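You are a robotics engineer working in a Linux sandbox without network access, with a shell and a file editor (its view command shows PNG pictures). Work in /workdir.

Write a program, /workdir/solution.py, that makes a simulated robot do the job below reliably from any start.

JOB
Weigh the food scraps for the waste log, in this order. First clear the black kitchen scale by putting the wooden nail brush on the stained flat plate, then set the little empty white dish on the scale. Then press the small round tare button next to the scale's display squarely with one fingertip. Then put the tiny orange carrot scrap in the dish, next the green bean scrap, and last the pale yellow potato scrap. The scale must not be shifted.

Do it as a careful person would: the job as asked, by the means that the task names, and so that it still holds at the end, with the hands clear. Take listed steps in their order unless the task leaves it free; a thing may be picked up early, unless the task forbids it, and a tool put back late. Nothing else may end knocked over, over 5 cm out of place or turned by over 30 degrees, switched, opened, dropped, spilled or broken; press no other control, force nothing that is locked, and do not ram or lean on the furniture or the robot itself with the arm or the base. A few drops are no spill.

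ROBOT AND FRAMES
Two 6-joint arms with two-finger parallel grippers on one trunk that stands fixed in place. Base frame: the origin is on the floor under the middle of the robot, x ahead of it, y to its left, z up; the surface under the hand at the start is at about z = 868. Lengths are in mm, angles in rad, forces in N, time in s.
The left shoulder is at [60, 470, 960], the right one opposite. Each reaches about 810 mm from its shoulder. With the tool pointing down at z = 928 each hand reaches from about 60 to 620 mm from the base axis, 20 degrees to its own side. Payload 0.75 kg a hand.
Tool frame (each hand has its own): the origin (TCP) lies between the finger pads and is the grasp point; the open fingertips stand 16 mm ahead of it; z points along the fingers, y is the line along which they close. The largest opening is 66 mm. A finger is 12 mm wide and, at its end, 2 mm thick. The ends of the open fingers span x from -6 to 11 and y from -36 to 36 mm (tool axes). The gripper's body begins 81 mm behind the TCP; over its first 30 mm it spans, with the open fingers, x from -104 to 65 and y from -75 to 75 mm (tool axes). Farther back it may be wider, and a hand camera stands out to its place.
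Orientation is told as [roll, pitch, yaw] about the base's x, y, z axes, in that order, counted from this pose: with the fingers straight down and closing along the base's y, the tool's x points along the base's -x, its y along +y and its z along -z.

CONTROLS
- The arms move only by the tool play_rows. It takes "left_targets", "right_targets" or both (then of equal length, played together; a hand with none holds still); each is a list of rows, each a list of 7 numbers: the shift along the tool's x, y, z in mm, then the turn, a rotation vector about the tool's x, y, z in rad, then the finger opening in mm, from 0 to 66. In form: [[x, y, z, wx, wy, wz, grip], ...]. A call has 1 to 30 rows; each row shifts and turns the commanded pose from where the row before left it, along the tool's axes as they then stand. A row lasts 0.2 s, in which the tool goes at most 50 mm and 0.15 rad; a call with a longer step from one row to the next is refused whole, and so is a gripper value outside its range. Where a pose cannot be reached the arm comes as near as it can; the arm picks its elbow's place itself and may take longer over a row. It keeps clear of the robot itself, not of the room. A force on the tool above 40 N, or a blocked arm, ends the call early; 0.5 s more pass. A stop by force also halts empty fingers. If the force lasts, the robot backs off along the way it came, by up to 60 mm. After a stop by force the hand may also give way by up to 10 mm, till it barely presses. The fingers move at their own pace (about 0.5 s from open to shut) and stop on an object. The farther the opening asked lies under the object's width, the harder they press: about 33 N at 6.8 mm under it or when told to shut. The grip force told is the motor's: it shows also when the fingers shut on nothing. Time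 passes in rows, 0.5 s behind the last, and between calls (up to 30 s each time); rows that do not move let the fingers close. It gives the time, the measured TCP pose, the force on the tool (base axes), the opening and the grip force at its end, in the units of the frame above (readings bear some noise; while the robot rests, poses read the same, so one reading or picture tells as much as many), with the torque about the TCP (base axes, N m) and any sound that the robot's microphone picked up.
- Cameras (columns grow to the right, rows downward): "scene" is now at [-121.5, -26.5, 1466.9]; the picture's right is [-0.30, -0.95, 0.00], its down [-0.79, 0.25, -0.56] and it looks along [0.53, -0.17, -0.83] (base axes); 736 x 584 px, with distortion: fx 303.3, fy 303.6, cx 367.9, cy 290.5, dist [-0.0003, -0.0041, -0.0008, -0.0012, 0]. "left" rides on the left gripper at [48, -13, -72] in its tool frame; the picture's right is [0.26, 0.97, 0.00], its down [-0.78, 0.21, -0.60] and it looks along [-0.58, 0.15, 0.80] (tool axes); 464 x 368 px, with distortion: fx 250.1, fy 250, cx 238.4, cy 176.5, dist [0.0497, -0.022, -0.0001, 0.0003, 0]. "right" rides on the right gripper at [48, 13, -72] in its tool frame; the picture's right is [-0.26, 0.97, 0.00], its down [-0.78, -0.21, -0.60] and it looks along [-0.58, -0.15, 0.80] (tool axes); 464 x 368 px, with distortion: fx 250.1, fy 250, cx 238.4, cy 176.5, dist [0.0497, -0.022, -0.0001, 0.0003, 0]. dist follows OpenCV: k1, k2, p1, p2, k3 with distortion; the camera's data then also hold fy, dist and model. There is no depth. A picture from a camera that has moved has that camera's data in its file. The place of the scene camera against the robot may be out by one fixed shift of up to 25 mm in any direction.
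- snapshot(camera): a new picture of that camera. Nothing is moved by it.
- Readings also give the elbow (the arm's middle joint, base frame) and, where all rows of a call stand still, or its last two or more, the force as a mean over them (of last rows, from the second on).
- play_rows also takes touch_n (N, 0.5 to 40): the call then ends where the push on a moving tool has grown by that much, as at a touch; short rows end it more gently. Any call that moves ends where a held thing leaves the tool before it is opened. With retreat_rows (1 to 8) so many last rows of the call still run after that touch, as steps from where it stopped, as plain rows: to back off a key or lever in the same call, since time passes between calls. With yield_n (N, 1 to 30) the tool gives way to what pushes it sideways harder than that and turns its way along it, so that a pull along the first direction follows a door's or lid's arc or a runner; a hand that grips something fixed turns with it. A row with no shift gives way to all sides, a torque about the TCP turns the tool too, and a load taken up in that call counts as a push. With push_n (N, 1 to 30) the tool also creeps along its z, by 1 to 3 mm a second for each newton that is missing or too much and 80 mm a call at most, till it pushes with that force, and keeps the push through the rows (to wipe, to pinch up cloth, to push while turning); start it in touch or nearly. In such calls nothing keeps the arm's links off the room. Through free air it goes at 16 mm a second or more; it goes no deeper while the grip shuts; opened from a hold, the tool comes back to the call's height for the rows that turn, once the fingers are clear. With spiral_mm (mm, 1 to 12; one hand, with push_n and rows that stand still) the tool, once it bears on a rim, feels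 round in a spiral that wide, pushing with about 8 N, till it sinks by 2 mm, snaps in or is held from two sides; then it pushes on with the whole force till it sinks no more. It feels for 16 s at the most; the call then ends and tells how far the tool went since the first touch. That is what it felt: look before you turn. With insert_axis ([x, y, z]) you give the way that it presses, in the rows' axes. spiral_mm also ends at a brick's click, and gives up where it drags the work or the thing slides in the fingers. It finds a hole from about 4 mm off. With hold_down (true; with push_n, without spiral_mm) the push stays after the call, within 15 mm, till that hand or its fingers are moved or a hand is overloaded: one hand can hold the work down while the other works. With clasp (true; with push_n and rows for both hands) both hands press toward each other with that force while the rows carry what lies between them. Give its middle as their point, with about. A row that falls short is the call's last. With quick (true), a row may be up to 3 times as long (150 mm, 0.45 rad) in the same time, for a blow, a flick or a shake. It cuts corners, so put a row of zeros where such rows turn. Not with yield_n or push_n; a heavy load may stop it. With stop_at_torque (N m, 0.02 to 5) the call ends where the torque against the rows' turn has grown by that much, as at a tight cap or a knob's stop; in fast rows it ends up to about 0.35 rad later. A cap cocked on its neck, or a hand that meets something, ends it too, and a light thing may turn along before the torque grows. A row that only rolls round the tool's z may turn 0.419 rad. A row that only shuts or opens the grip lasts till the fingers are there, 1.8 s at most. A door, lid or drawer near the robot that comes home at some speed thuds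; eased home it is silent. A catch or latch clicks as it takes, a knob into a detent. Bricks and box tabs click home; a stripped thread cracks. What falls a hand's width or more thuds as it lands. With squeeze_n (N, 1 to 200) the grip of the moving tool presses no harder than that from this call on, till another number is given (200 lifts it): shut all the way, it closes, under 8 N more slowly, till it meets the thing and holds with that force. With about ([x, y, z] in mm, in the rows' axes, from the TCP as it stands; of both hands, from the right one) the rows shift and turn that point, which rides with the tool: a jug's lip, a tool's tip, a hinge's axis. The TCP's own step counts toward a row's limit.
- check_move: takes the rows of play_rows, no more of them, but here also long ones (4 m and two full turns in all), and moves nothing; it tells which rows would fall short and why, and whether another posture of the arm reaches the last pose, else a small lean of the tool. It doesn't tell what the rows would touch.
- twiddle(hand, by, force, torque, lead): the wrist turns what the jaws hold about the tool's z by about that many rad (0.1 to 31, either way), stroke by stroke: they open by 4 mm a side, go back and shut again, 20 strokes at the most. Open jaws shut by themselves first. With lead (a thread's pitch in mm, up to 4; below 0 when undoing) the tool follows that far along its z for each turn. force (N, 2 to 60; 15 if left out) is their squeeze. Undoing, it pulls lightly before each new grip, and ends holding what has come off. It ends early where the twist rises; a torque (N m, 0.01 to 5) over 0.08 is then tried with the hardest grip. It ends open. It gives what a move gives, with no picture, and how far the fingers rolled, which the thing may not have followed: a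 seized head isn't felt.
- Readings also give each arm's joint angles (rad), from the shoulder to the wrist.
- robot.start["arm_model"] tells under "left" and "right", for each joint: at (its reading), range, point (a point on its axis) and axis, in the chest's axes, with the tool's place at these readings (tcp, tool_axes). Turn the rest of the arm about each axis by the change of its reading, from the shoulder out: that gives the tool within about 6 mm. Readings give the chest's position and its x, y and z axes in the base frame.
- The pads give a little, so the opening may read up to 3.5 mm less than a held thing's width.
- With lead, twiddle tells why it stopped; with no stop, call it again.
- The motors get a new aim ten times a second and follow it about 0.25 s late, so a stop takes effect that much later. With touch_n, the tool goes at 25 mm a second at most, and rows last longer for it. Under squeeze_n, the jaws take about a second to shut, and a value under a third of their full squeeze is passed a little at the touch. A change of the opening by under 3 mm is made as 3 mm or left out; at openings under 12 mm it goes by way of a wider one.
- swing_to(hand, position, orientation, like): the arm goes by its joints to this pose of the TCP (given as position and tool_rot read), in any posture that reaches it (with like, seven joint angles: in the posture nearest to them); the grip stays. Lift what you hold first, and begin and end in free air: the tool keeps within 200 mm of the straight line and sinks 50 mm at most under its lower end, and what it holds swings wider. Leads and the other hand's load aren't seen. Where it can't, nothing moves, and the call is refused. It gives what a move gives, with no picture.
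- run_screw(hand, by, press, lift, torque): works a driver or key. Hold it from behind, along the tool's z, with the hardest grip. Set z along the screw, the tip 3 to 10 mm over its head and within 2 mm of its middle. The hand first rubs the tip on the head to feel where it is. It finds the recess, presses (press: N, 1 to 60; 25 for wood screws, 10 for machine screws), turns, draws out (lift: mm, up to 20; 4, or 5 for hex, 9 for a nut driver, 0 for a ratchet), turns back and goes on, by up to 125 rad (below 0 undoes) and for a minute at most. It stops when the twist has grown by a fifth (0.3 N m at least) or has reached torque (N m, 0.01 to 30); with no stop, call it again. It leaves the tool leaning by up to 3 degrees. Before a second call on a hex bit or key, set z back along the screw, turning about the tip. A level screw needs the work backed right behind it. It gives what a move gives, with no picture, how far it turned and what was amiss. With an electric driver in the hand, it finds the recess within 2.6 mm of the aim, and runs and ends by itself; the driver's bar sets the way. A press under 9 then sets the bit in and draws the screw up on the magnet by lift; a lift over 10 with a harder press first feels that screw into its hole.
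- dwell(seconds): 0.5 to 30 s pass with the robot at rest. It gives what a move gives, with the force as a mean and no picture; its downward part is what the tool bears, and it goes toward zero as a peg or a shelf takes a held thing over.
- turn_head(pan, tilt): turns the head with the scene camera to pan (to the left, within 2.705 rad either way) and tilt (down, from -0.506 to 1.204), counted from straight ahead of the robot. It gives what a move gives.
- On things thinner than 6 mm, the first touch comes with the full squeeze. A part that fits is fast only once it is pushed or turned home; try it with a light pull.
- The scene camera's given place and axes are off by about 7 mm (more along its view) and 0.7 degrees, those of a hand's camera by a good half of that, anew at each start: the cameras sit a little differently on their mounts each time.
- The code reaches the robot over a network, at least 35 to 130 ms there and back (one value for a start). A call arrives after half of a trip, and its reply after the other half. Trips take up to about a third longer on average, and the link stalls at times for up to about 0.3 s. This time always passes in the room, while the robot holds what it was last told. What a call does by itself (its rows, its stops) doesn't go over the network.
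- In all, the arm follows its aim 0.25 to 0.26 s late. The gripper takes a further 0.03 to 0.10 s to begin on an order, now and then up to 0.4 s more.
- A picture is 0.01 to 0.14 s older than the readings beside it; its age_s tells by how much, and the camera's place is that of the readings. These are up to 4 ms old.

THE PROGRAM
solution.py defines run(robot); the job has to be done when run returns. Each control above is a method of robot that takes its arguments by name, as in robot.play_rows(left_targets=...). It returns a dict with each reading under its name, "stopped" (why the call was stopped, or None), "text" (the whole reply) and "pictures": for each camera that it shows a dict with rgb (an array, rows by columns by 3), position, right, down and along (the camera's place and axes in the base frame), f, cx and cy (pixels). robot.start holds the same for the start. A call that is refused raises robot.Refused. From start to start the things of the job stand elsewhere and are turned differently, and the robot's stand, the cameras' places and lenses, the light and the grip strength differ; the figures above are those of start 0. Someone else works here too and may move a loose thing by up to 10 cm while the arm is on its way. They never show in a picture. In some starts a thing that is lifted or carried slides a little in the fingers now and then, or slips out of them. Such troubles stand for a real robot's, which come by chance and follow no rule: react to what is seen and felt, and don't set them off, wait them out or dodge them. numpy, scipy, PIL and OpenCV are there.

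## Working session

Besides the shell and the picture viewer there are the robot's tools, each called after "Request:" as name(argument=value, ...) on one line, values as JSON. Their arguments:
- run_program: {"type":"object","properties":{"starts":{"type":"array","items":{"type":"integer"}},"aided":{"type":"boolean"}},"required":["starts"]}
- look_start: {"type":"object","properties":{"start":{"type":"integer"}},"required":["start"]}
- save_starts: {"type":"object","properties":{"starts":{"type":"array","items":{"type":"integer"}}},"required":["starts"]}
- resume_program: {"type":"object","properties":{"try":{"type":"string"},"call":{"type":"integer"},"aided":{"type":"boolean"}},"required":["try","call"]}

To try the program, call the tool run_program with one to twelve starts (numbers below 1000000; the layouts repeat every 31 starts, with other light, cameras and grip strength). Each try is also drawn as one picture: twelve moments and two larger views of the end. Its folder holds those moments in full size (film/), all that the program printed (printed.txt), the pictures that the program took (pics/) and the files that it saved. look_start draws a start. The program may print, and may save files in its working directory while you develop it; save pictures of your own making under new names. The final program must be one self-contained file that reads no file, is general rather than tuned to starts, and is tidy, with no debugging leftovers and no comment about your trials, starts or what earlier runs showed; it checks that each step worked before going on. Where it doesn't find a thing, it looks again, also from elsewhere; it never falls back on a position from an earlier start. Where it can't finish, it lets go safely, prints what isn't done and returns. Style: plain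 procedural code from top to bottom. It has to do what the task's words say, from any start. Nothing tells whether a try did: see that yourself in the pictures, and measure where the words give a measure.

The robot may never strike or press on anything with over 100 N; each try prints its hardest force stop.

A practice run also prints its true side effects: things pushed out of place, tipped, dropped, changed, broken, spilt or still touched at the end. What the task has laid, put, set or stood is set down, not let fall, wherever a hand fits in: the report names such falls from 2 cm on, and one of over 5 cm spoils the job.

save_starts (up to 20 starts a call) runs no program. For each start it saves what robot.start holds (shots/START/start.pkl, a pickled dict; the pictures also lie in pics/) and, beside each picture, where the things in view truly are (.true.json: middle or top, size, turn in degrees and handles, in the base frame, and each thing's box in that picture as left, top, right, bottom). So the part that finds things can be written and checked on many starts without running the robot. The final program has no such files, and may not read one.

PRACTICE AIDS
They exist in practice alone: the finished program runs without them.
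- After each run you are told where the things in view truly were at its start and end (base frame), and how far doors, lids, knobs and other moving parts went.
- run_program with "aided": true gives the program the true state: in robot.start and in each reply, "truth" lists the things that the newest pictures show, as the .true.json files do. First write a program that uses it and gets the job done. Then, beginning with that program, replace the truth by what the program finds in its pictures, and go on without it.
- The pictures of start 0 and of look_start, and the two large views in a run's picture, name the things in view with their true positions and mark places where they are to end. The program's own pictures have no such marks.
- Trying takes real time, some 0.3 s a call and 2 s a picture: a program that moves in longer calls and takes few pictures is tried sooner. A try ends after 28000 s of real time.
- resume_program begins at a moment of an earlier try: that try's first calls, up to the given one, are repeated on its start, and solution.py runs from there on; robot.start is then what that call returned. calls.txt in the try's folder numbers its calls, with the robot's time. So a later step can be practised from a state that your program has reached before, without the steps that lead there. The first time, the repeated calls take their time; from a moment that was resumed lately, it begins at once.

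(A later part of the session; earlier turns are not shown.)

View /workdir/v/b.png

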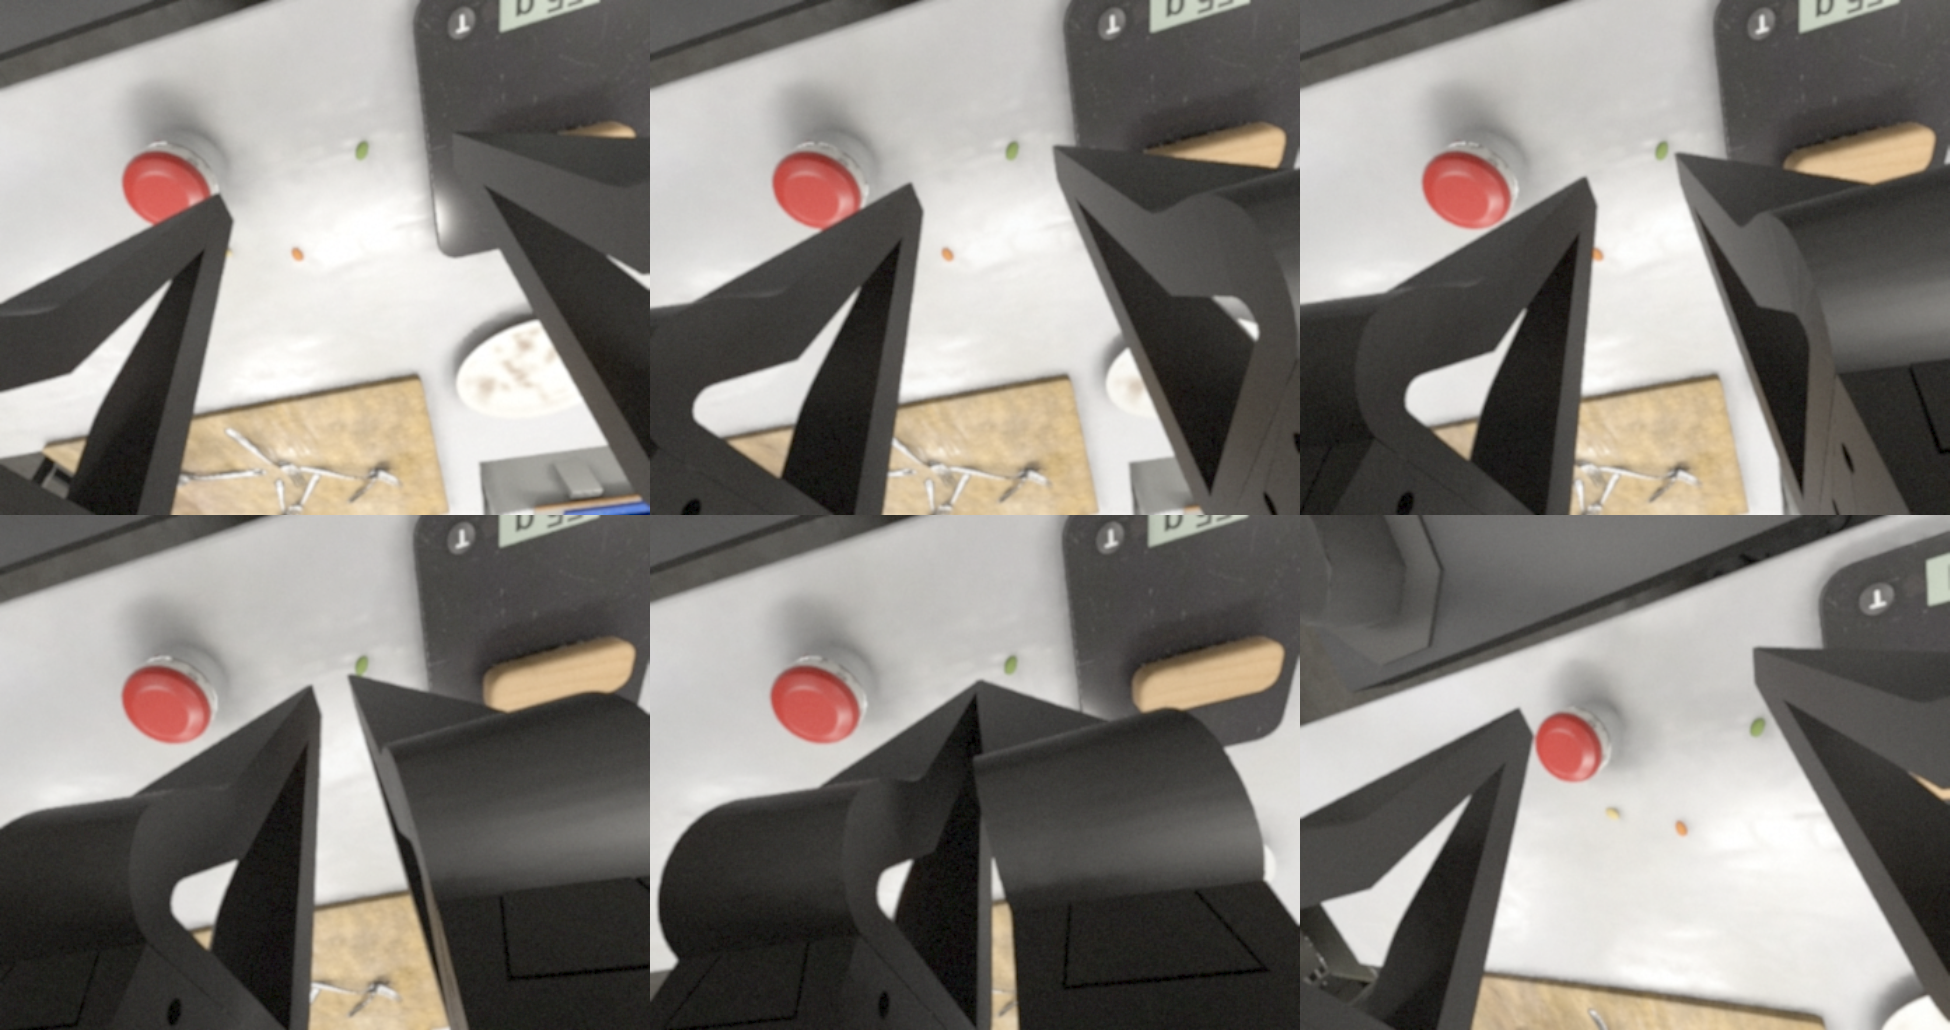

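View /workdir/v/a.png

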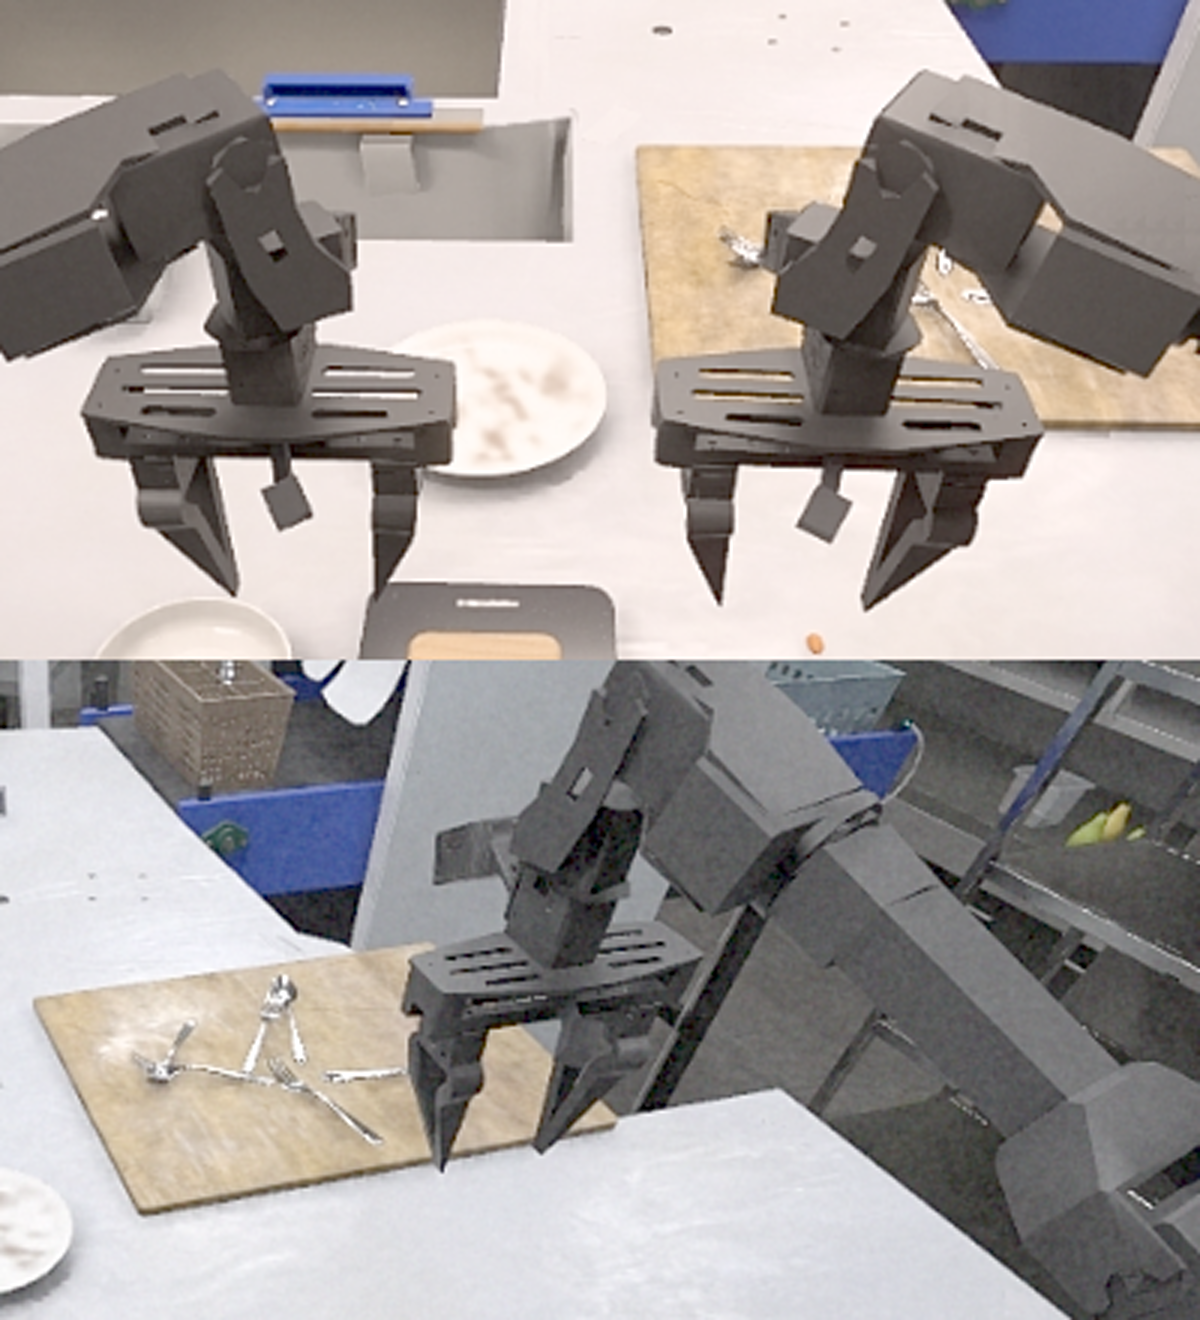

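```bash
cd /workdir; cat > pnp.py <<'E'
import json,pickle,numpy as np
from scipy.spatial.transform import Rotation as Rot
from scipy.optimize import least_squares
np.set_printoptions(precision=1,suppress=True,linewidth=200)
R0=np.diag([-1.,1,-1])
def proj(c,R,p,X):
    Y=(np.atleast_2d(X)-p)@R
    x,y=Y[:,0]/Y[:,2],Y[:,1]/Y[:,2]
    k1,k2,p1,p2,k3=c['dist'];r2=x*x+y*y;g=1+k1*r2+k2*r2*r2
    return np.c_[c['cx']+c['f']*(x*g+2*p1*x*y+p2*(r2+2*x*x)),c['cy']+c['fy']*(y*g+p1*(r2+2*y*y)+2*p2*x*y)]
def shape(t):
    n=t['name'];c=np.array(t.get('centre',[0,0,0]),float)
    if 'size' in t and 'centre' in t:
        s=np.array(t['size'])/2
        P=np.array([[a,b,d] for a in(-1,1) for b in(-1,1) for d in(-1,1)])*s
        return Rot.from_euler('z',t['yaw'],degrees=True).apply(P)+c
def fit(c,things,W,H):
    R=np.c_[c['right'],c['down'],c['along']];p=np.array(c['position'])
    T=[t for t in things if 'box' in t and ('scrap' in t['name'] or 'button' in t['name'] or t['name'] in('nail brush','kitchen scale','dial'))]
    def res(v):
        Rr=Rot.from_rotvec(v[:3]).as_matrix()@R;pp=p+v[3:]
        o=[]
        for t in T:
            b=np.array(t['box'],float)
            ok=(b>-2)&(b<np.array([W,H,W,H])+2)
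            if t['name'] in('nail brush','kitchen scale'):
                u=proj(c,Rr,pp,shape(t));o+=list((np.r_[u.min(0),u.max(0)]-b)[ok]*0.5)
            elif ok.all():
                o+=list((proj(c,Rr,pp,t['centre'])[0]-(b[:2]+b[2:])/2)*(0.3 if t['name']=='dial' else 1))
        return np.r_[o,v[:3]*1,v[3:]*0.01]
    r=least_squares(res,np.zeros(6),x_scale=[.01]*3+[1]*3)
    return r.x,r.fun[:-6],R,p
if __name__=='__main__':
  for cam in ('right','scene'):
    for s in range(40):
        d=pickle.load(open(f'shots/{s}/start.pkl','rb'))
        c=d['pictures'][cam];H,W=c['rgb'].shape[:2]
        v,f,R,p=fit(c,json.load(open(f'shots/{s}/pics/000_{cam}.true.json'))['things'],W,H)
        if len(f)<10: continue
        e=''
        if cam!='scene':
            tcp=np.array(d[cam+'_position']);e=Rot.from_rotvec(v[:3]).apply(tcp-p)+p+v[3:]-tcp
        if cam!='scene' or s<14: print(cam,s,len(f),'rms %.2f'%f.std(),'rot',np.degrees(v[:3]),'cam',v[3:],'tcp',e)
E
python3 pnp.py
```

```text
right 0 12 rms 1.51 rot [-1.4  0.1 -2.7] cam [ 2.6  2.  -8.2] tcp [ 1.8 -2.1 -7.9]
right 1 13 rms 5.45 rot [ 9.  -7.5  3.9] cam [-20.5 -68.8 -18. ] tcp [-10.9 -54.2 -12. ]
right 2 14 rms 1.26 rot [ 4.7 -2.5 -1.8] cam [ -7.5 -17.1   4.8] tcp [ -4.6 -12.7   6.1]
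right 3 14 rms 5.22 rot [ 6.3 10.9  0.4] cam [ 52.4 -31.9  27. ] tcp [ 37.7 -23.1  18.4]
right 4 13 rms 0.94 rot [2.7 0.1 1.7] cam [ -1.8 -30.9  -7.9] tcp [ -1.7 -26.   -8.5]
right 5 14 rms 1.70 rot [ 3.9  4.7 -3.8] cam [ 10.8 -33.    9.7] tcp [  4.  -30.8   5.4]
right 6 13 rms 1.13 rot [-1.3 -1.3 -0.4] cam [  9.6   7.2 -15.6] tcp [ 11.1   5.2 -14.2]
right 7 14 rms 0.96 rot [2.  5.3 2. ] cam [ 18.3 -17.5  12.7] tcp [ 11.8 -13.3   8.3]
right 8 11 rms 3.35 rot [ 8.5 -3.3 -0.8] cam [-24.8 -41.  -16.9] tcp [-20.7 -31.  -15.4]
right 9 16 rms 1.20 rot [4.4 2.5 1.2] cam [  2.5 -12.6  17.4] tcp [-0.5 -6.  14.6]
right 10 13 rms 3.70 rot [12.6 -0.7 -2.4] cam [ -6.7 -48.4  -4.4] tcp [ -6.  -34.3  -5.2]
right 11 10 rms 6.79 rot [0.1 0.1 1. ] cam [ 0.2 -1.1  2. ] tcp [ 0.3 -0.   1.9]
right 12 16 rms 5.80 rot [ 4.5 -0.4  5.7] cam [-13.8  -5.1  15. ] tcp [-12.4   5.4  14.6]
right 13 13 rms 1.61 rot [10.2  3.   4.2] cam [  9.3 -75.9   7.4] tcp [  5.8 -59.3   4.1]
right 14 13 rms 1.87 rot [8.5 0.9 0.8] cam [ -1.6 -42.2   7. ] tcp [ -2.7 -30.6   5.2]
right 15 14 rms 1.58 rot [ 1.6 -2.9  1. ] cam [-9.5 -8.5 -6.8] tcp [-5.7 -5.6 -4.7]
right 16 14 rms 3.50 rot [ 4.8  9.  -1. ] cam [ 33.6 -43.5  21.6] tcp [ 21.4 -37.9  14.1]
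right 17 13 rms 2.11 rot [ 9.7  8.5 -0.4] cam [ 32.9 -65.3  17.6] tcp [ 21.4 -52.5  10. ]
right 18 13 rms 6.97 rot [  9.8 -13.2   1.2] cam [-45.8 -54.3 -42.4] tcp [-30.2 -41.6 -30.8]
right 19 11 rms 1.59 rot [ 1.6 -1.8  0.1] cam [ -7.  -17.4   0.1] tcp [ -4.7 -15.3   1.2]
right 20 13 rms 3.01 rot [ 4.1  3.5 -1.5] cam [ 16.2 -11.5   7.1] tcp [11.4 -7.4  3.5]
right 21 13 rms 1.11 rot [5.8 1.2 2. ] cam [ -6.7 -33.3   6.9] tcp [ -7.8 -24.3   5. ]
right 24 13 rms 3.99 rot [ 5.6 -6.3  1.5] cam [-37.  -32.8 -12.1] tcp [-29.  -24.6  -7.2]
right 25 14 rms 1.95 rot [ 5.3 -1.9 -1.3] cam [  8.6 -25.8   3.8] tcp [ 10.8 -20.2   4.6]
right 26 13 rms 8.32 rot [  0.8 -13.3  -0.9] cam [-49.9  -7.9 -48.1] tcp [-34.6  -7.9 -35.2]
right 27 12 rms 0.58 rot [ 1.5 -2.1  0.4] cam [  2.2 -15.9  -7.7] tcp [  4.9 -13.6  -6.2]
right 28 13 rms 8.44 rot [  8.6 -18.1  -4.4] cam [-74.4 -40.7 -48.3] tcp [-55.  -35.7 -31. ]
right 29 13 rms 6.16 rot [ 4.7 -6.9 -0.7] cam [-27.3 -36.4  -7.8] tcp [-18.9 -31.3  -2.4]
right 30 11 rms 3.03 rot [ 21.9 -22.5   0.6] cam [-89.4 -90.9 -95.5] tcp [-64.8 -66.3 -71.6]
right 31 12 rms 3.35 rot [-1.  -0.9 -2.2] cam [ 0.  -4.3 -6. ] tcp [ 0.5 -7.5 -4.9]
right 32 17 rms 1.67 rot [-2.1 -2.2  3. ] cam [ 0.6 -9.5 -2.9] tcp [ 4.1 -9.5 -0.5]
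right 34 13 rms 3.13 rot [6.6 4.1 1.2] cam [  9.7 -26.8  12.4] tcp [  4.5 -17.2   8.3]
right 35 13 rms 0.87 rot [3.  0.3 1.6] cam [ -0.  -28.2  -6.9] tcp [ -0.1 -23.   -7.7]
right 36 14 rms 2.04 rot [ 4.4  4.8 -3.9] cam [ 17.1 -43.6  12. ] tcp [  9.9 -40.9   7.2]
right 37 14 rms 0.95 rot [ 3.9 -2.4 -0.8] cam [ -6.6 -17.8   2.8] tcp [ -3.7 -13.6   4.2]
right 38 10 rms 1.36 rot [-0.  -3.5 -0.4] cam [-21.4   4.1 -22. ] tcp [-17.1   3.7 -18.9]
right 39 15 rms 3.33 rot [ 3.7 11.  -2.3] cam [ 47.3 -16.9  40.5] tcp [ 31.9 -13.5  31.9]
scene 0 12 rms 0.73 rot [-0.8 -1.6  2.5] cam [-25.8  -6.2  -1.7] tcp 
scene 1 14 rms 0.74 rot [ 0.4 -2.2  1.8] cam [-52.7 -23.7 -12.9] tcp 
scene 2 18 rms 0.80 rot [ 0.5 -0.7  0.1] cam [-33.8 -12.9   1.9] tcp 
scene 3 18 rms 0.58 rot [1.5 0.4 0.7] cam [-11.3 -11.3  10. ] tcp 
scene 4 12 rms 0.81 rot [ 1.4  1.5 -0. ] cam [ -7.8 -35.1  38.1] tcp 
scene 5 18 rms 0.57 rot [1.5 0.3 0.8] cam [ -1.3 -23.1  11. ] tcp 
scene 6 16 rms 1.08 rot [3.5 0.6 0.8] cam [-31.4 -36.8  27.9] tcp 
scene 7 14 rms 0.60 rot [-0.8  0.1  1. ] cam [-17.8  -6.8   3. ] tcp 
scene 8 18 rms 0.80 rot [1.2 0.1 0.9] cam [19.9 -5.9  9.7] tcp 
scene 9 14 rms 0.89 rot [ 1.1 -0.2  0.1] cam [  6.4 -17.7   4.7] tcp 
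scene 10 14 rms 0.56 rot [0.4 1.  1.2] cam [ -5.6 -32.2  16.2] tcp 
scene 11 16 rms 0.52 rot [0.5 1.4 0.8] cam [-2.3  2.7 29. ] tcp 
scene 12 18 rms 0.66 rot [1.2 0.3 1.2] cam [ 12.4 -10.8   7.8] tcp 
scene 13 18 rms 0.54 rot [0.9 0.6 0.1] cam [ 20.6 -24.1  -4.4] tcp 
```

```bash
cd /workdir; cat > lib0.py <<'E'
import numpy as np, pickle, time, os
from scipy.spatial.transform import Rotation as Rot
np.set_printoptions(precision=1,suppress=True,linewidth=200)
R0=np.diag([-1.,1,-1])
def pose(r,h): return np.array(r[h+'_position']), Rot.from_euler('xyz',r[h+'_tool_rot']).as_matrix()@R0
def ori(yaw=0,tilt=0,az=0):
    ax=np.array([np.sin(az),-np.cos(az),0])
    return Rot.from_rotvec(ax*tilt).as_matrix()@Rot.from_euler('z',yaw).as_matrix()@R0
class B:
    def __init__(s,robot):
        s.r=robot;s.last=robot.start;s.log=[dict(tag='start',r=robot.start)]
        s.cmd={h:pose(robot.start,h) for h in('left','right')};s.g={'left':66,'right':66}
    def go(s,h,p=None,R=None,g=None,step=30,tag='',pr=True,hold=0,**kw):
        p0,Ra=s.cmd[h];p=p0 if p is None else np.array(p,float);R=Ra if R is None else R
        if g is not None:s.g[h]=g
        w=Rot.from_matrix(Ra.T@R).as_rotvec()
        n=max(1,int(np.ceil(max(np.linalg.norm(p-p0)/step,np.linalg.norm(w)/0.12)-1e-6)))
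        rows=[[*((Ra@Rot.from_rotvec(w*i/n).as_matrix()).T@(p-p0)/n),*(w/n),s.g[h]] for i in range(n)]+[[0]*6+[s.g[h]]]*hold
        rows=[[float(x) for x in r] for r in rows]
        for i in range(0,len(rows),30):
            r=s.r.play_rows(**{h+'_targets':rows[i:i+30]},**kw)
            if r['stopped']:break
        s.cmd[h]=(p,R);s.last=r
        s.log.append(dict(tag=tag,h=h,cmd=(p,R),r=r,g=s.g[h]))
        if pr:print(tag,r['t'],'cmd',p,'err',pose(r,h)[0]-p,'F',r[h+'_contact_force'],r[h+'_grip_width'],r[h+'_grip_force'],r['stopped'],[l for l in r['text'].split('\n') if not any(l.startswith(k) for k in('t:','left_','right_','chest','head','right joints','left joints','truth'))])
        return r
    def snap(s,c,tag=''):
        r=s.r.snapshot(camera=c);s.log.append(dict(tag='snap '+tag,cam=c,r=r,last=s.last));return r
    def save(s): pickle.dump(s.log,open('log.pkl','wb'))
E
cat lib0.py - > solution.py <<'E'
def run(robot):
    b=B(robot);h='right'
    b.go('left',[300,470,1100],ori())
    b.go(h,[420,-340,1000],ori(),25)
    b.go(h,[420,-340,910])
    for z in range(908,858,-2): b.go(h,[420,-340,z],tag='down')
    b.snap(h)
    for z in range(862,910,4): b.go(h,[420,-340,z],tag='up')
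    for tn in (1,2,4,8):
        b.go(h,[420,-340,950]);b.go(h,[420,-340,925])
        r=b.go(h,[420,-340,855],step=4,touch_n=tn,tag='touch%g'%tn)
        if tn==1: print(r['text'])
        b.cmd[h]=pose(r,h)
        b.go(h,tag='zero');b.go(h,tag='zero',hold=3)
    b.go(h,[420,-340,950]);b.go(h,[420,-340,900])
    r=b.go(h,tag='push',push_n=3,hold=8)
    b.go(h,tag='zero')
    b.go(h,[420,-340,1000])
    b.save()
E
```

```text
(no output)
```

Request:
run_program(starts=[3])

```text
start 3: the program ran to its end; ended at 68 s after 66 calls; force stops 1, the hardest at 46 N; side effects: none; picture: runs/005_start3/film.png
truly, at the start (base frame, mm): nail brush middle [348.0, 39.0, 903.0], turned -90.0 degrees; used plate middle [647.0, 54.0, 878.0], turned 19.0 degrees; tablet dish middle [346.0, 227.0, 883.0], turned 107.0 degrees; kitchen scale pan top [348.0, 39.0, 886.0], turned -90.0 degrees; kitchen scale tare button middle [244.0, -16.0, 887.0], slid to -0.0 (shut 0.0, open 2.0); carrot scrap middle [402.0, -182.0, 871.0], turned -167.0 degrees; bean scrap middle [315.0, -96.0, 871.0], turned -33.0 degrees; potato scrap middle [378.0, -250.0, 871.0], turned 54.0 degrees; kitchen scale middle [330.0, 39.0, 877.0], turned -90.0 degrees; dial middle [290.0, -241.0, 916.0], turned to 0.0 degrees (shut 0.0, open 355.0); kitchen timer middle [290.0, -241.0, 885.0], turned -90.0 degrees; top bench drawer unit drawer middle [468.0, 300.0, 744.0], slid to 0.0 (shut 0.0, open 475.0)
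truly, at the end (base frame, mm): nail brush middle [348.0, 39.0, 903.0], turned -90.0 degrees; used plate middle [647.0, 54.0, 878.0], turned 19.0 degrees; tablet dish middle [346.0, 227.0, 883.0], turned 107.0 degrees; kitchen scale pan top [348.0, 39.0, 886.0], turned -90.0 degrees; kitchen scale tare button middle [244.0, -16.0, 887.0], slid to -0.0 (shut 0.0, open 2.0); carrot scrap middle [402.0, -182.0, 871.0], turned -167.0 degrees; bean scrap middle [315.0, -96.0, 871.0], turned -33.0 degrees; potato scrap middle [378.0, -250.0, 871.0], turned 54.0 degrees; kitchen scale middle [330.0, 39.0, 877.0], turned -90.0 degrees; dial middle [290.0, -241.0, 916.0], turned to 0.0 degrees (shut 0.0, open 355.0); kitchen timer middle [290.0, -241.0, 885.0], turned -90.0 degrees; fork middle [749.0, -346.0, 890.0], turned 20.0 degrees; slotted spoon middle [780.0, -458.0, 890.0], turned -105.0 degrees; top bench drawer unit drawer middle [468.0, 300.0, 744.0], slid to 0.0 (shut 0.0, open 475.0)
truly, parts that move: kitchen scale tare button slides from 0 (shut) to 2 (open) mm: -0 at the start, -0 to -0 on the way, -0 at the end; dial turns from 0 (shut) to 355 (open) degrees: 0 at the start, 0 to 0 on the way, 0 at the end; top bench drawer unit drawer slides from 0 (shut) to 475 (open) mm: 0 at the start, 0 to 0 on the way, 0 at the end; right bench cupboard door turns from 0 (shut) to 108 (open) degrees: 0 at the start, 0 to 0 on the way, 0 at the end
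.3] 24.8 0.1 None ['stops so far: 1, the hardest at 46 N']
 48.9 cmd [ 420. -340.  925.] err [2.5 0.2 6.2] F [4.8, 1.4, 6.2] 24.8 0.1 None ['stops so far: 1, the hardest at 46 N']
touch4 52.3 cmd [ 420. -340.  855.] err [ 3.8  0.1 29.5] F [-2.4, -0.7, 0.5] 25.0 0.1 stopped in row 14 (right hand): the force on the tool changed by as much as was asked; the commanded pose now lies on the row's line, as far along as the tool got ['stops so far: 1, the hardest at 46 N', "stopped in row 14 (right hand): the force on the tool changed by as much as was asked; the commanded pose now lies on the row's line, as far along as the tool got"]
zero 53.0 cmd [ 423.8 -339.9  884.5] err [0.  0.1 0. ] F [-0.7, 0.5, -0.1] 25.0 0.8 None ['stops so far: 1, the hardest at 46 N']
zero 54.4 cmd [ 423.8 -339.9  884.5] err [0.  0.1 0.1] F [-0.8, 0.4, -1.2] 24.8 0.1 None ['stops so far: 1, the hardest at 46 N']
 55.5 cmd [ 420. -340.  950.] err [ -2.9  -0.9 -11.9] F [-1.2, -1.6, -9.9] 24.8 0.1 None ['stops so far: 1, the hardest at 46 N']
 56.3 cmd [ 420. -340.  925.] err [2.1 0.4 7.6] F [3.2, 0.0, 7.1] 24.8 0.1 None ['stops so far: 1, the hardest at 46 N']
touch8 59.8 cmd [ 420. -340.  855.] err [ 3.6  0.5 29.6] F [-0.8, -0.3, 0.5] 25.0 0.1 stopped in row 15 (right hand): the force on the tool changed by as much as was asked; the commanded pose now lies on the row's line, as far along as the tool got ['stops so far: 1, the hardest at 46 N', "stopped in row 15 (right hand): the force on the tool changed by as much as was asked; the commanded pose now lies on the row's line, as far along as the tool got"]
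zero 60.5 cmd [ 423.6 -339.5  884.6] err [0.  0.  0.1] F [-2.1, -0.6, -0.3] 25.0 0.5 None ['stops so far: 1, the hardest at 46 N']
zero 61.9 cmd [ 423.6 -339.5  884.6] err [0.  0.  0.1] F [-0.7, 0.1, -0.4] 25.0 0.3 None ['stops so far: 1, the hardest at 46 N']
 63.0 cmd [ 420. -340.  950.] err [ -3.5  -1.  -12.1] F [-1.1, -1.6, -9.4] 24.8 0.1 None ['stops so far: 1, the hardest at 46 N']
 64.0 cmd [ 420. -340.  900.] err [2.8 0.4 9.3] F [2.4, 1.7, 7.0] 24.8 0.1 None ['stops so far: 1, the hardest at 46 N']
push 66.3 cmd [ 420. -340.  900.] err [ 3.   0.4 -1. ] F [2.8, 1.3, 7.2] 24.8 0.1 None ['stops so far: 1, the hardest at 46 N']
zero 67.1 cmd [ 420. -340.  900.] err [ 2.8  0.3 -1.2] F [2.0, 1.2, 7.1] 24.8 0.1 None ['stops so far: 1, the hardest at 46 N']
 68.4 cmd [ 420. -340. 1000.] err [ -1.8  -0.1 -22.3] F [-1.0, 0.1, -9.7] 24.8 0.1 None ['stops so far: 1, the hardest at 46 N']
```

```bash
cd /workdir; grep -v '^left\|^right\|^chest\|^head' runs/005_start3/printed.txt | sed "s/\['stops so far.*//" | cut -c1-260 | head -58
```

```text
 3.0 cmd [ 300.  470. 1100.] err [ 2.6 -0.8 -4.5] F [10.5, -1.2, 3.4] 66.0 0.1 None []
 5.5 cmd [ 420. -340. 1000.] err [-2.   2.8  5.3] F [2.4, 1.1, 7.6] 24.8 0.1 None []
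 6.7 cmd [ 420. -340.  910.] err [1.3 2.4 8. ] F [4.5, 1.6, 6.9] 24.8 0.1 None []
down 7.4 cmd [ 420. -340.  908.] err [1.4 2.5 7. ] F [3.3, 1.8, 7.4] 24.8 0.1 None []
down 8.2 cmd [ 420. -340.  906.] err [1.4 2.3 6.8] F [2.6, 1.8, 6.2] 24.8 0.1 None []
down 8.9 cmd [ 420. -340.  904.] err [1.3 2.4 6.7] F [2.3, 2.0, 7.1] 24.8 0.1 None []
down 9.7 cmd [ 420. -340.  902.] err [0.7 2.1 6.6] F [3.2, 0.6, 6.8] 24.8 0.1 None []
down 10.4 cmd [ 420. -340.  900.] err [1.1 2.2 6. ] F [2.9, 1.0, 6.8] 24.8 0.1 None []
down 11.2 cmd [ 420. -340.  898.] err [1.2 2.2 5.9] F [3.3, 1.2, 6.7] 24.8 0.2 None []
down 11.9 cmd [ 420. -340.  896.] err [1.  2.1 5.8] F [3.2, 2.0, 6.8] 24.8 0.1 None []
down 12.7 cmd [ 420. -340.  894.] err [0.9 2.4 5.6] F [2.9, 0.3, 5.7] 24.8 0.0 None []
down 13.4 cmd [ 420. -340.  892.] err [1.2 2.3 5.7] F [4.0, 0.1, 6.0] 24.8 0.1 None []
down 14.2 cmd [ 420. -340.  890.] err [1.6 2.5 5.3] F [3.6, 1.4, 7.5] 24.8 0.0 None []
down 14.9 cmd [ 420. -340.  888.] err [1.9 2.4 5.4] F [2.8, 1.1, 6.1] 24.8 0.1 None []
down 15.7 cmd [ 420. -340.  886.] err [1.8 2.6 5.9] F [2.5, 0.6, 6.3] 24.8 0.0 None []
down 16.4 cmd [ 420. -340.  884.] err [2.  2.5 5.6] F [4.1, 2.9, 6.6] 24.8 0.0 None []
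down 17.2 cmd [ 420. -340.  882.] err [2.2 2.6 5.2] F [2.8, 2.2, 7.6] 24.8 0.1 None []
down 17.9 cmd [ 420. -340.  880.] err [1.6 2.2 5. ] F [3.3, -0.6, 7.1] 24.8 0.0 None []
down 18.7 cmd [ 420. -340.  878.] err [1.7 2.4 6.2] F [3.7, 0.7, 8.5] 25.0 0.2 None []
down 19.5 cmd [ 420. -340.  876.] err [1.7 2.4 8.1] F [2.2, 0.2, 13.0] 25.0 0.6 None []
down 20.2 cmd [ 420. -340.  874.] err [ 1.9  2.4 10. ] F [3.7, 2.1, 22.0] 25.1 0.9 None []
down 21.0 cmd [ 420. -340.  872.] err [ 1.9  2.3 12. ] F [2.1, 1.5, 22.8] 25.1 1.0 None []
down 21.7 cmd [ 420. -340.  870.] err [ 2.   2.3 14. ] F [2.4, 1.6, 26.5] 25.2 0.7 None []
down 22.5 cmd [ 420. -340.  868.] err [ 2.   2.3 16. ] F [0.7, 0.4, 30.4] 25.2 1.0 None []
down 23.2 cmd [ 420. -340.  866.] err [ 2.1  2.3 18. ] F [-0.7, 0.5, 33.5] 25.4 2.2 None []
down 24.0 cmd [ 420. -340.  864.] err [ 2.2  2.3 20. ] F [-3.2, -0.4, 39.6] 25.5 2.3 None []
down 24.9 cmd [ 420. -340.  862.] err [ 1.6  2.4 22.2] F [-1.3, -0.2, 2.2] 25.0 0.4 stopped in row 1 (right hand): the force on the tool passed its limit at 46 N (the readings are from after the stop); the commanded pose is now the measured one 
down 25.6 cmd [ 420. -340.  860.] err [ 1.6  2.4 24.2] F [-1.3, 0.5, 7.0] 25.0 0.6 None 
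up 26.5 cmd [ 420. -340.  862.] err [ 1.6  2.4 22.2] F [-4.0, -0.4, 2.5] 25.0 0.4 None 
up 27.2 cmd [ 420. -340.  866.] err [ 1.2  2.2 18.3] F [-2.0, -0.4, -4.6] 24.8 0.0 None 
up 28.0 cmd [ 420. -340.  870.] err [-1.6  1.3 14.3] F [-4.7, -1.6, -8.5] 24.8 0.1 None 
up 28.7 cmd [ 420. -340.  874.] err [-1.5  1.2 12.3] F [-4.0, -0.5, -8.9] 24.8 0.1 None 
up 29.7 cmd [ 420. -340.  878.] err [-2.3  1.  10.2] F [-2.0, 0.5, -10.2] 24.8 0.0 None 
up 30.4 cmd [ 420. -340.  882.] err [-1.1  1.6 10.4] F [-1.9, -0.5, -9.6] 24.8 0.1 None 
up 31.2 cmd [ 420. -340.  886.] err [-1.9  1.2 10.6] F [-1.5, 0.2, -10.1] 24.8 0.1 None 
up 32.0 cmd [ 420. -340.  890.] err [-1.8  1.2  9.8] F [-1.5, 0.2, -9.7] 24.8 0.0 None 
up 32.7 cmd [ 420. -340.  894.] err [-2.4  0.7 10.3] F [-2.0, -0.1, -10.7] 24.8 0.1 None 
up 33.5 cmd [ 420. -340.  898.] err [-2.9  0.7  9.9] F [-2.4, 0.7, -11.4] 24.8 0.1 None 
up 34.2 cmd [ 420. -340.  902.] err [-2.3  0.9 10.3] F [-1.3, -1.1, -10.6] 24.8 0.1 None 
up 35.0 cmd [ 420. -340.  906.] err [-2.3  0.9  9.5] F [-2.3, -0.2, -9.9] 24.8 0.0 None 
 35.9 cmd [ 420. -340.  950.] err [-3.2  0.1 10.3] F [-1.4, 0.0, -10.3] 24.8 0.0 None 
 36.7 cmd [ 420. -340.  925.] err [ 1.8  1.1 28.1] F [4.3, 2.7, 6.6] 24.8 0.0 None 
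touch1 37.7 cmd [ 420. -340.  855.] err [ 0.5  0.1 96.2] F [-7.0, -2.9, -4.5] 24.8 0.1 stopped in row 2 (right hand): the force on the tool changed by as much as was asked; the commanded pose now lies on the row's line, as far along as the tool got 
t: 37.7
stops so far: 1, the hardest at 46 N
stopped in row 2 (right hand): the force on the tool changed by as much as was asked; the commanded pose now lies on the row's line, as far along as the tool got
zero 38.4 cmd [ 420.5 -339.9  951.2] err [0.  0.  0.1] F [-1.4, -1.0, -1.9] 24.8 0.1 None 
zero 39.8 cmd [ 420.5 -339.9  951.2] err [0.  0.  0.2] F [-1.2, 0.6, -1.9] 24.8 0.0 None 
 40.5 cmd [ 420. -340.  950.] err [0.5 0.1 1.4] F [-0.3, 0.8, 1.0] 24.8 0.0 None 
 41.3 cmd [ 420. -340.  925.] err [2.2 0.6 9. ] F [2.9, 0.7, 7.9] 24.8 0.0 None 
touch2 44.9 cmd [ 420. -340.  855.] err [ 2.8  1.1 29.2] F [-2.4, -0.2, 1.2] 25.0 0.3 stopped in row 15 (right hand): the force on the tool changed by as much as was asked; the commanded pose now lies on the row's line, as far along as the tool got 
zero 45.6 cmd [ 422.8 -338.9  884.2] err [0.  0.1 0.1] F [-2.4, 0.0, -0.2] 25.0 0.4 None 
zero 47.0 cmd [ 422.8 -338.9  884.2] err [0.  0.1 0.1] F [-0.8, 0.2, -0.4] 24.8 0.1 None 
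 48.1 cmd [ 420. -340.  950.] err [ -2.1  -1.2 -12.2] F [-0.9, 0.4, -10.3] 24.8 0.1 None 
 48.9 cmd [ 420. -340.  925.] err [2.5 0.2 6.2] F [4.8, 1.4, 6.2] 24.8 0.1 None 
touch4 52.3 cmd [ 420. -340.  855.] err [ 3.8  0.1 29.5] F [-2.4, -0.7, 0.5] 25.0 0.1 stopped in row 14 (right hand): the force on the tool changed by as much as was asked; the commanded pose now lies on the row's line, as far along as the tool got 
zero 53.0 cmd [ 423.8 -339.9  884.5] err [0.  0.1 0. ] F [-0.7, 0.5, -0.1] 25.0 0.8 None 
zero 54.4 cmd [ 423.8 -339.9  884.5] err [0.  0.1 0.1] F [-0.8, 0.4, -1.2] 24.8 0.1 None 
```

```bash
cd /workdir; cat > kin.py <<'E'
import numpy as np,pickle
from scipy.spatial.transform import Rotation as Rot
from lib0 import pose
def fk(m,q):
    R=np.eye(3);t=np.zeros(3);ax=[];pt=[]
    for a,p,d in zip(m['axis'],m['point'],np.array(q)-m['at']):
        a=np.array(a);p=np.array(p)
        if not a.any(): continue
        a=a/np.linalg.norm(a)
        ax.append(R@a);pt.append(R@p+t)
        r=Rot.from_rotvec(a*d).as_matrix()
        t=t+R@(p-r@p);R=R@r
    P=R@m['tcp']+t
    J=np.array([np.r_[np.cross(a,P-p),a] for a,p in zip(ax,pt)]).T
    return P+[0,0,960],R@np.array(m['tool_axes']).T,J
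if __name__=='__main__':
    for run in('004_start3','005_start3'):
        L=pickle.load(open(f'runs/{run}/log.pkl','rb'))
        L=[l['r'] if 'r' in l else l for l in L]
        m=L[0]['arm_model']
        for r in L[::6]:
            for h in('right',):
                if h+'_position' in r:
                    p,R,J=fk(m[h],r[h+'_joint angles']);p2,R2=pose(r,h)
                    F=np.r_[np.array(r[h+'_contact_force'])/1000,r[h+'_ft_torque']]
                    print(p2,p-p2,np.degrees(Rot.from_matrix(R@R2.T).as_rotvec()),'tau',np.round(J.T@F,2).tolist())
    for s in range(0,12):
        d=pickle.load(open(f'shots/{s}/start.pkl','rb'));m=d['arm_model']['right']
        P=np.array(m['point']);print(s,P[0],np.linalg.norm(P[3]-P[1]),np.linalg.norm(P[5]-P[3]),np.linalg.norm(m['tcp']-P[5]),m['tcp']+np.array(d['chest position'])-d['right_position'])
E
python3 kin.py
```

```text
[ 265.9 -115.3 1084.3] [ 0.  -0.   0.3] [ 0. -0.  0.] tau [0.11, -0.07, 0.01, 0.04, 0.03, 0.01]
[ 267.1 -131.  1077.9] [-0.1  0.2 -0. ] [ 0.   0.1 -0.1] tau [0.19, -0.78, -5.63, 0.03, -3.55, 0.04]
[ 265.1 -115.9 1085.1] [ 0.4 -0.1 -0.4] [-0.1 -0.  -0.1] tau [0.14, -2.55, -2.82, 0.04, -0.46, 0.02]
[ 258.9 -114.4 1076.3] [0.1 0.2 0.1] [0.1 0.  0. ] tau [-0.15, -1.05, -1.49, -0.14, -0.31, -0.04]
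[ 257.7 -109.5 1078.6] [-0.3 -0.1 -0.3] [-0.1  0.   0.1] tau [-0.17, 1.52, 5.61, 0.02, 3.29, -0.04]
[ 258.  -109.  1078.7] [ 0.1 -0.1  0.2] [-0.1 -0.  -0. ] tau [0.0, -0.96, -1.06, -0.03, 0.03, 0.01]
[ 255.8 -108.9 1077.7] [-0.4  0.4 -0. ] [0.1 0.  0. ] tau [0.64, 1.92, 5.43, -0.21, 3.32, 0.06]
[ 265.9 -115.3 1084.3] [ 0.  -0.   0.3] [ 0. -0.  0.] tau [0.11, -0.07, 0.01, 0.04, 0.03, 0.01]
[ 421.3 -337.6  910.7] [ 0.7 -0.1  0.6] [ 0.  -0.2  0. ] tau [0.46, -2.5, -2.5, 0.07, -0.21, -0.04]
[ 421.2 -337.7  897.7] [ 0.6 -0.1  0.7] [-0.  -0.2  0. ] tau [-0.43, -2.09, -2.45, -0.33, -0.33, -0.06]
[ 421.6 -337.8  885. ] [-0.5  0.1 -0.1] [-0.   0.1  0. ] tau [-0.57, -2.6, -2.52, -0.4, -0.25, -0.08]
[ 422.  -337.7  884. ] [-0.1  0.3 -0.3] [0.  0.1 0.1] tau [0.01, -10.74, -7.16, -0.19, 0.75, 0.04]
[ 421.6 -337.6  884.2] [-0.1  0.4 -0.1] [-0.   0.1  0.1] tau [0.37, -0.8, 0.6, 0.04, 0.63, 0.01]
[ 418.1 -338.8  896.6] [ 0.2 -0.3 -0.3] [-0. -0.  0.] tau [0.26, 3.56, 2.73, 0.09, -0.11, 0.01]
[ 416.8 -339.9  960.3] [ 0.5 -0.1  0.3] [ 0.  -0.1 -0. ] tau [0.12, 3.6, 3.01, 0.13, -0.05, 0.06]
[ 422.2 -339.4  934. ] [ 0.1 -0.2  0.1] [-0.  -0.1 -0. ] tau [-0.12, -2.79, -2.87, 0.0, -0.34, 0.01]
[ 423.8 -339.9  884.5] [ 0.  -0.3 -0.2] [-0.  0. -0.] tau [0.1, -0.31, 0.45, -0.13, 0.18, -0.05]
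[ 423.6 -339.5  884.7] [-0.2  0.3 -0. ] [-0.  0. -0.] tau [0.04, -0.04, 0.54, -0.05, 0.12, 0.01]
[ 418.2 -340.1  977.7] [ 0.  -0.2  0.1] [-0.   0.1 -0. ] tau [0.18, 3.35, 2.83, 0.13, -0.05, -0.01]
0 [  60. -470.  -48.] 305.8107421265643 300.0003666664426 199.7032548557985 [ 0.   0.4 -0.1]
1 [  60. -470.  -48.] 305.85215382599483 300.0537285220765 199.71364500203785 [0.  0.  0.1]
2 [  60.  -470.   -48.1] 305.8637114794758 300.0336647778046 199.71544757479325 [ 0.1 -0.1  0. ]
3 [  60.  -470.   -48.1] 305.8102189267063 299.9571302703105 199.71106629328284 [0.3 0.1 0.3]
4 [  60.  -470.   -48.1] 305.8869889354564 299.9710986078492 199.81526468215586 [0.  0.2 0.4]
5 [  60.  -470.   -48.1] 305.8841774266855 299.9314254958956 199.8115362034935 [ 0.1  0.  -0.1]
6 [  60.  -470.   -48.1] 305.8710349150439 299.9848829524581 199.72128078900357 [0.  0.  0.3]
7 [  60. -470.  -48.] 305.8633354947925 300.01349969626364 199.70453174627758 [ 0.2  0.1 -0.1]
8 [  60.  -470.   -48.1] 305.87474560675975 299.97809920059166 199.81543984387193 [ 0.1  0.3 -0.1]
9 [  60.  -470.   -48.1] 305.8309827339277 300.08602100064576 199.71932805815266 [-0.3  0.  -0.1]
10 [  60.  -470.   -48.1] 305.8418872554902 299.97364884269416 199.71251838580375 [-0.1 -0.1  0. ]
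11 [  60. -470.  -48.] 305.84319511802124 299.9656813703861 199.71126658253408 [ 0.  -0.1 -0.1]
```

```bash
cd /workdir; cat lib0.py - > solution.py <<'E'
def run(robot):
    b=B(robot)
    T={t['name']:np.array(t.get('centre',t.get('top'))) for t in robot.start['truth']}
    def at(h,p,R,g=66,tag=''):
        b.go(h,p,R,g,pr=False);b.go(h,pr=False);b.snap(h,tag)
    S={'left':np.array([60,470,960.]),'right':np.array([60,-470,960.])}
    def az(h,p): return np.arctan2(*(p-S[h])[1::-1])
    b.go('left',[250,520,1120],ori(),pr=False);b.go('right',[250,-520,1120],ori(),pr=False)
    b.snap('scene','clear')
    br,di,pl,bt=[T[n] for n in('nail brush','tablet dish','used plate','kitchen scale tare button')]
    Z=lambda p,z:np.r_[p[:2],z]
    h='left'
    for z in(1050,980):at(h,Z(di,z)+[-40,0,0],ori(),tag='dish')
    for yaw in(-1.2,-.6,.6,1.2):at(h,Z(di,980),ori(yaw),tag='dish')
    a=az(h,di);u=np.array([np.cos(a),np.sin(a),0])
    for z in(980,940):at(h,Z(di,z)-62*u,ori(a+np.pi/2,0.4,a),tag='dishtilt')
    b.go(h,Z(di,1030),ori(),pr=False)
    for z in(1030,970):at(h,Z(br,z)+[0,40,0],ori(-np.pi/2,0.6,-np.pi/2),tag='brush')
    a=az(h,pl);u=np.array([np.cos(a),np.sin(a),0])
    for z,k in((1000,90),(950,50)):at(h,Z(pl,z)-k*u,ori(a,0.7,a),tag='plate')
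    b.go(h,Z(di,1050),ori(),pr=False)
    b.go('left',[250,520,1120],ori(),pr=False)
    h='right'
    for z in(1050,980,940):at(h,Z(bt,z)+[0,-35,0],ori(),tag='button')
    for yaw in(-.7,.7,1.4):at(h,Z(bt,980)+[0,-35,0],ori(yaw),tag='button')
    c=Z(br,0)+[20,-170,0]
    for yaw in(-1.2,0,1.2):at(h,Z(c,1020),ori(yaw),tag='scraps')
    for g in(66,40,25):at(h,Z(c,960)+[50,0,0],ori(),g,tag='scraps')
    rng=np.random.default_rng(0)
    c=Z(c,990)
    for k in range(40):
        b.go(h,c+rng.normal(size=3)*(4 if k>15 else 12),ori(rng.normal()*.03,rng.normal()*.02,rng.uniform(0,6)),tag='rand',pr=False)
    b.go('right',[250,-520,1120],ori(),pr=False)
    b.save()
E
```

```text
(no output)
```

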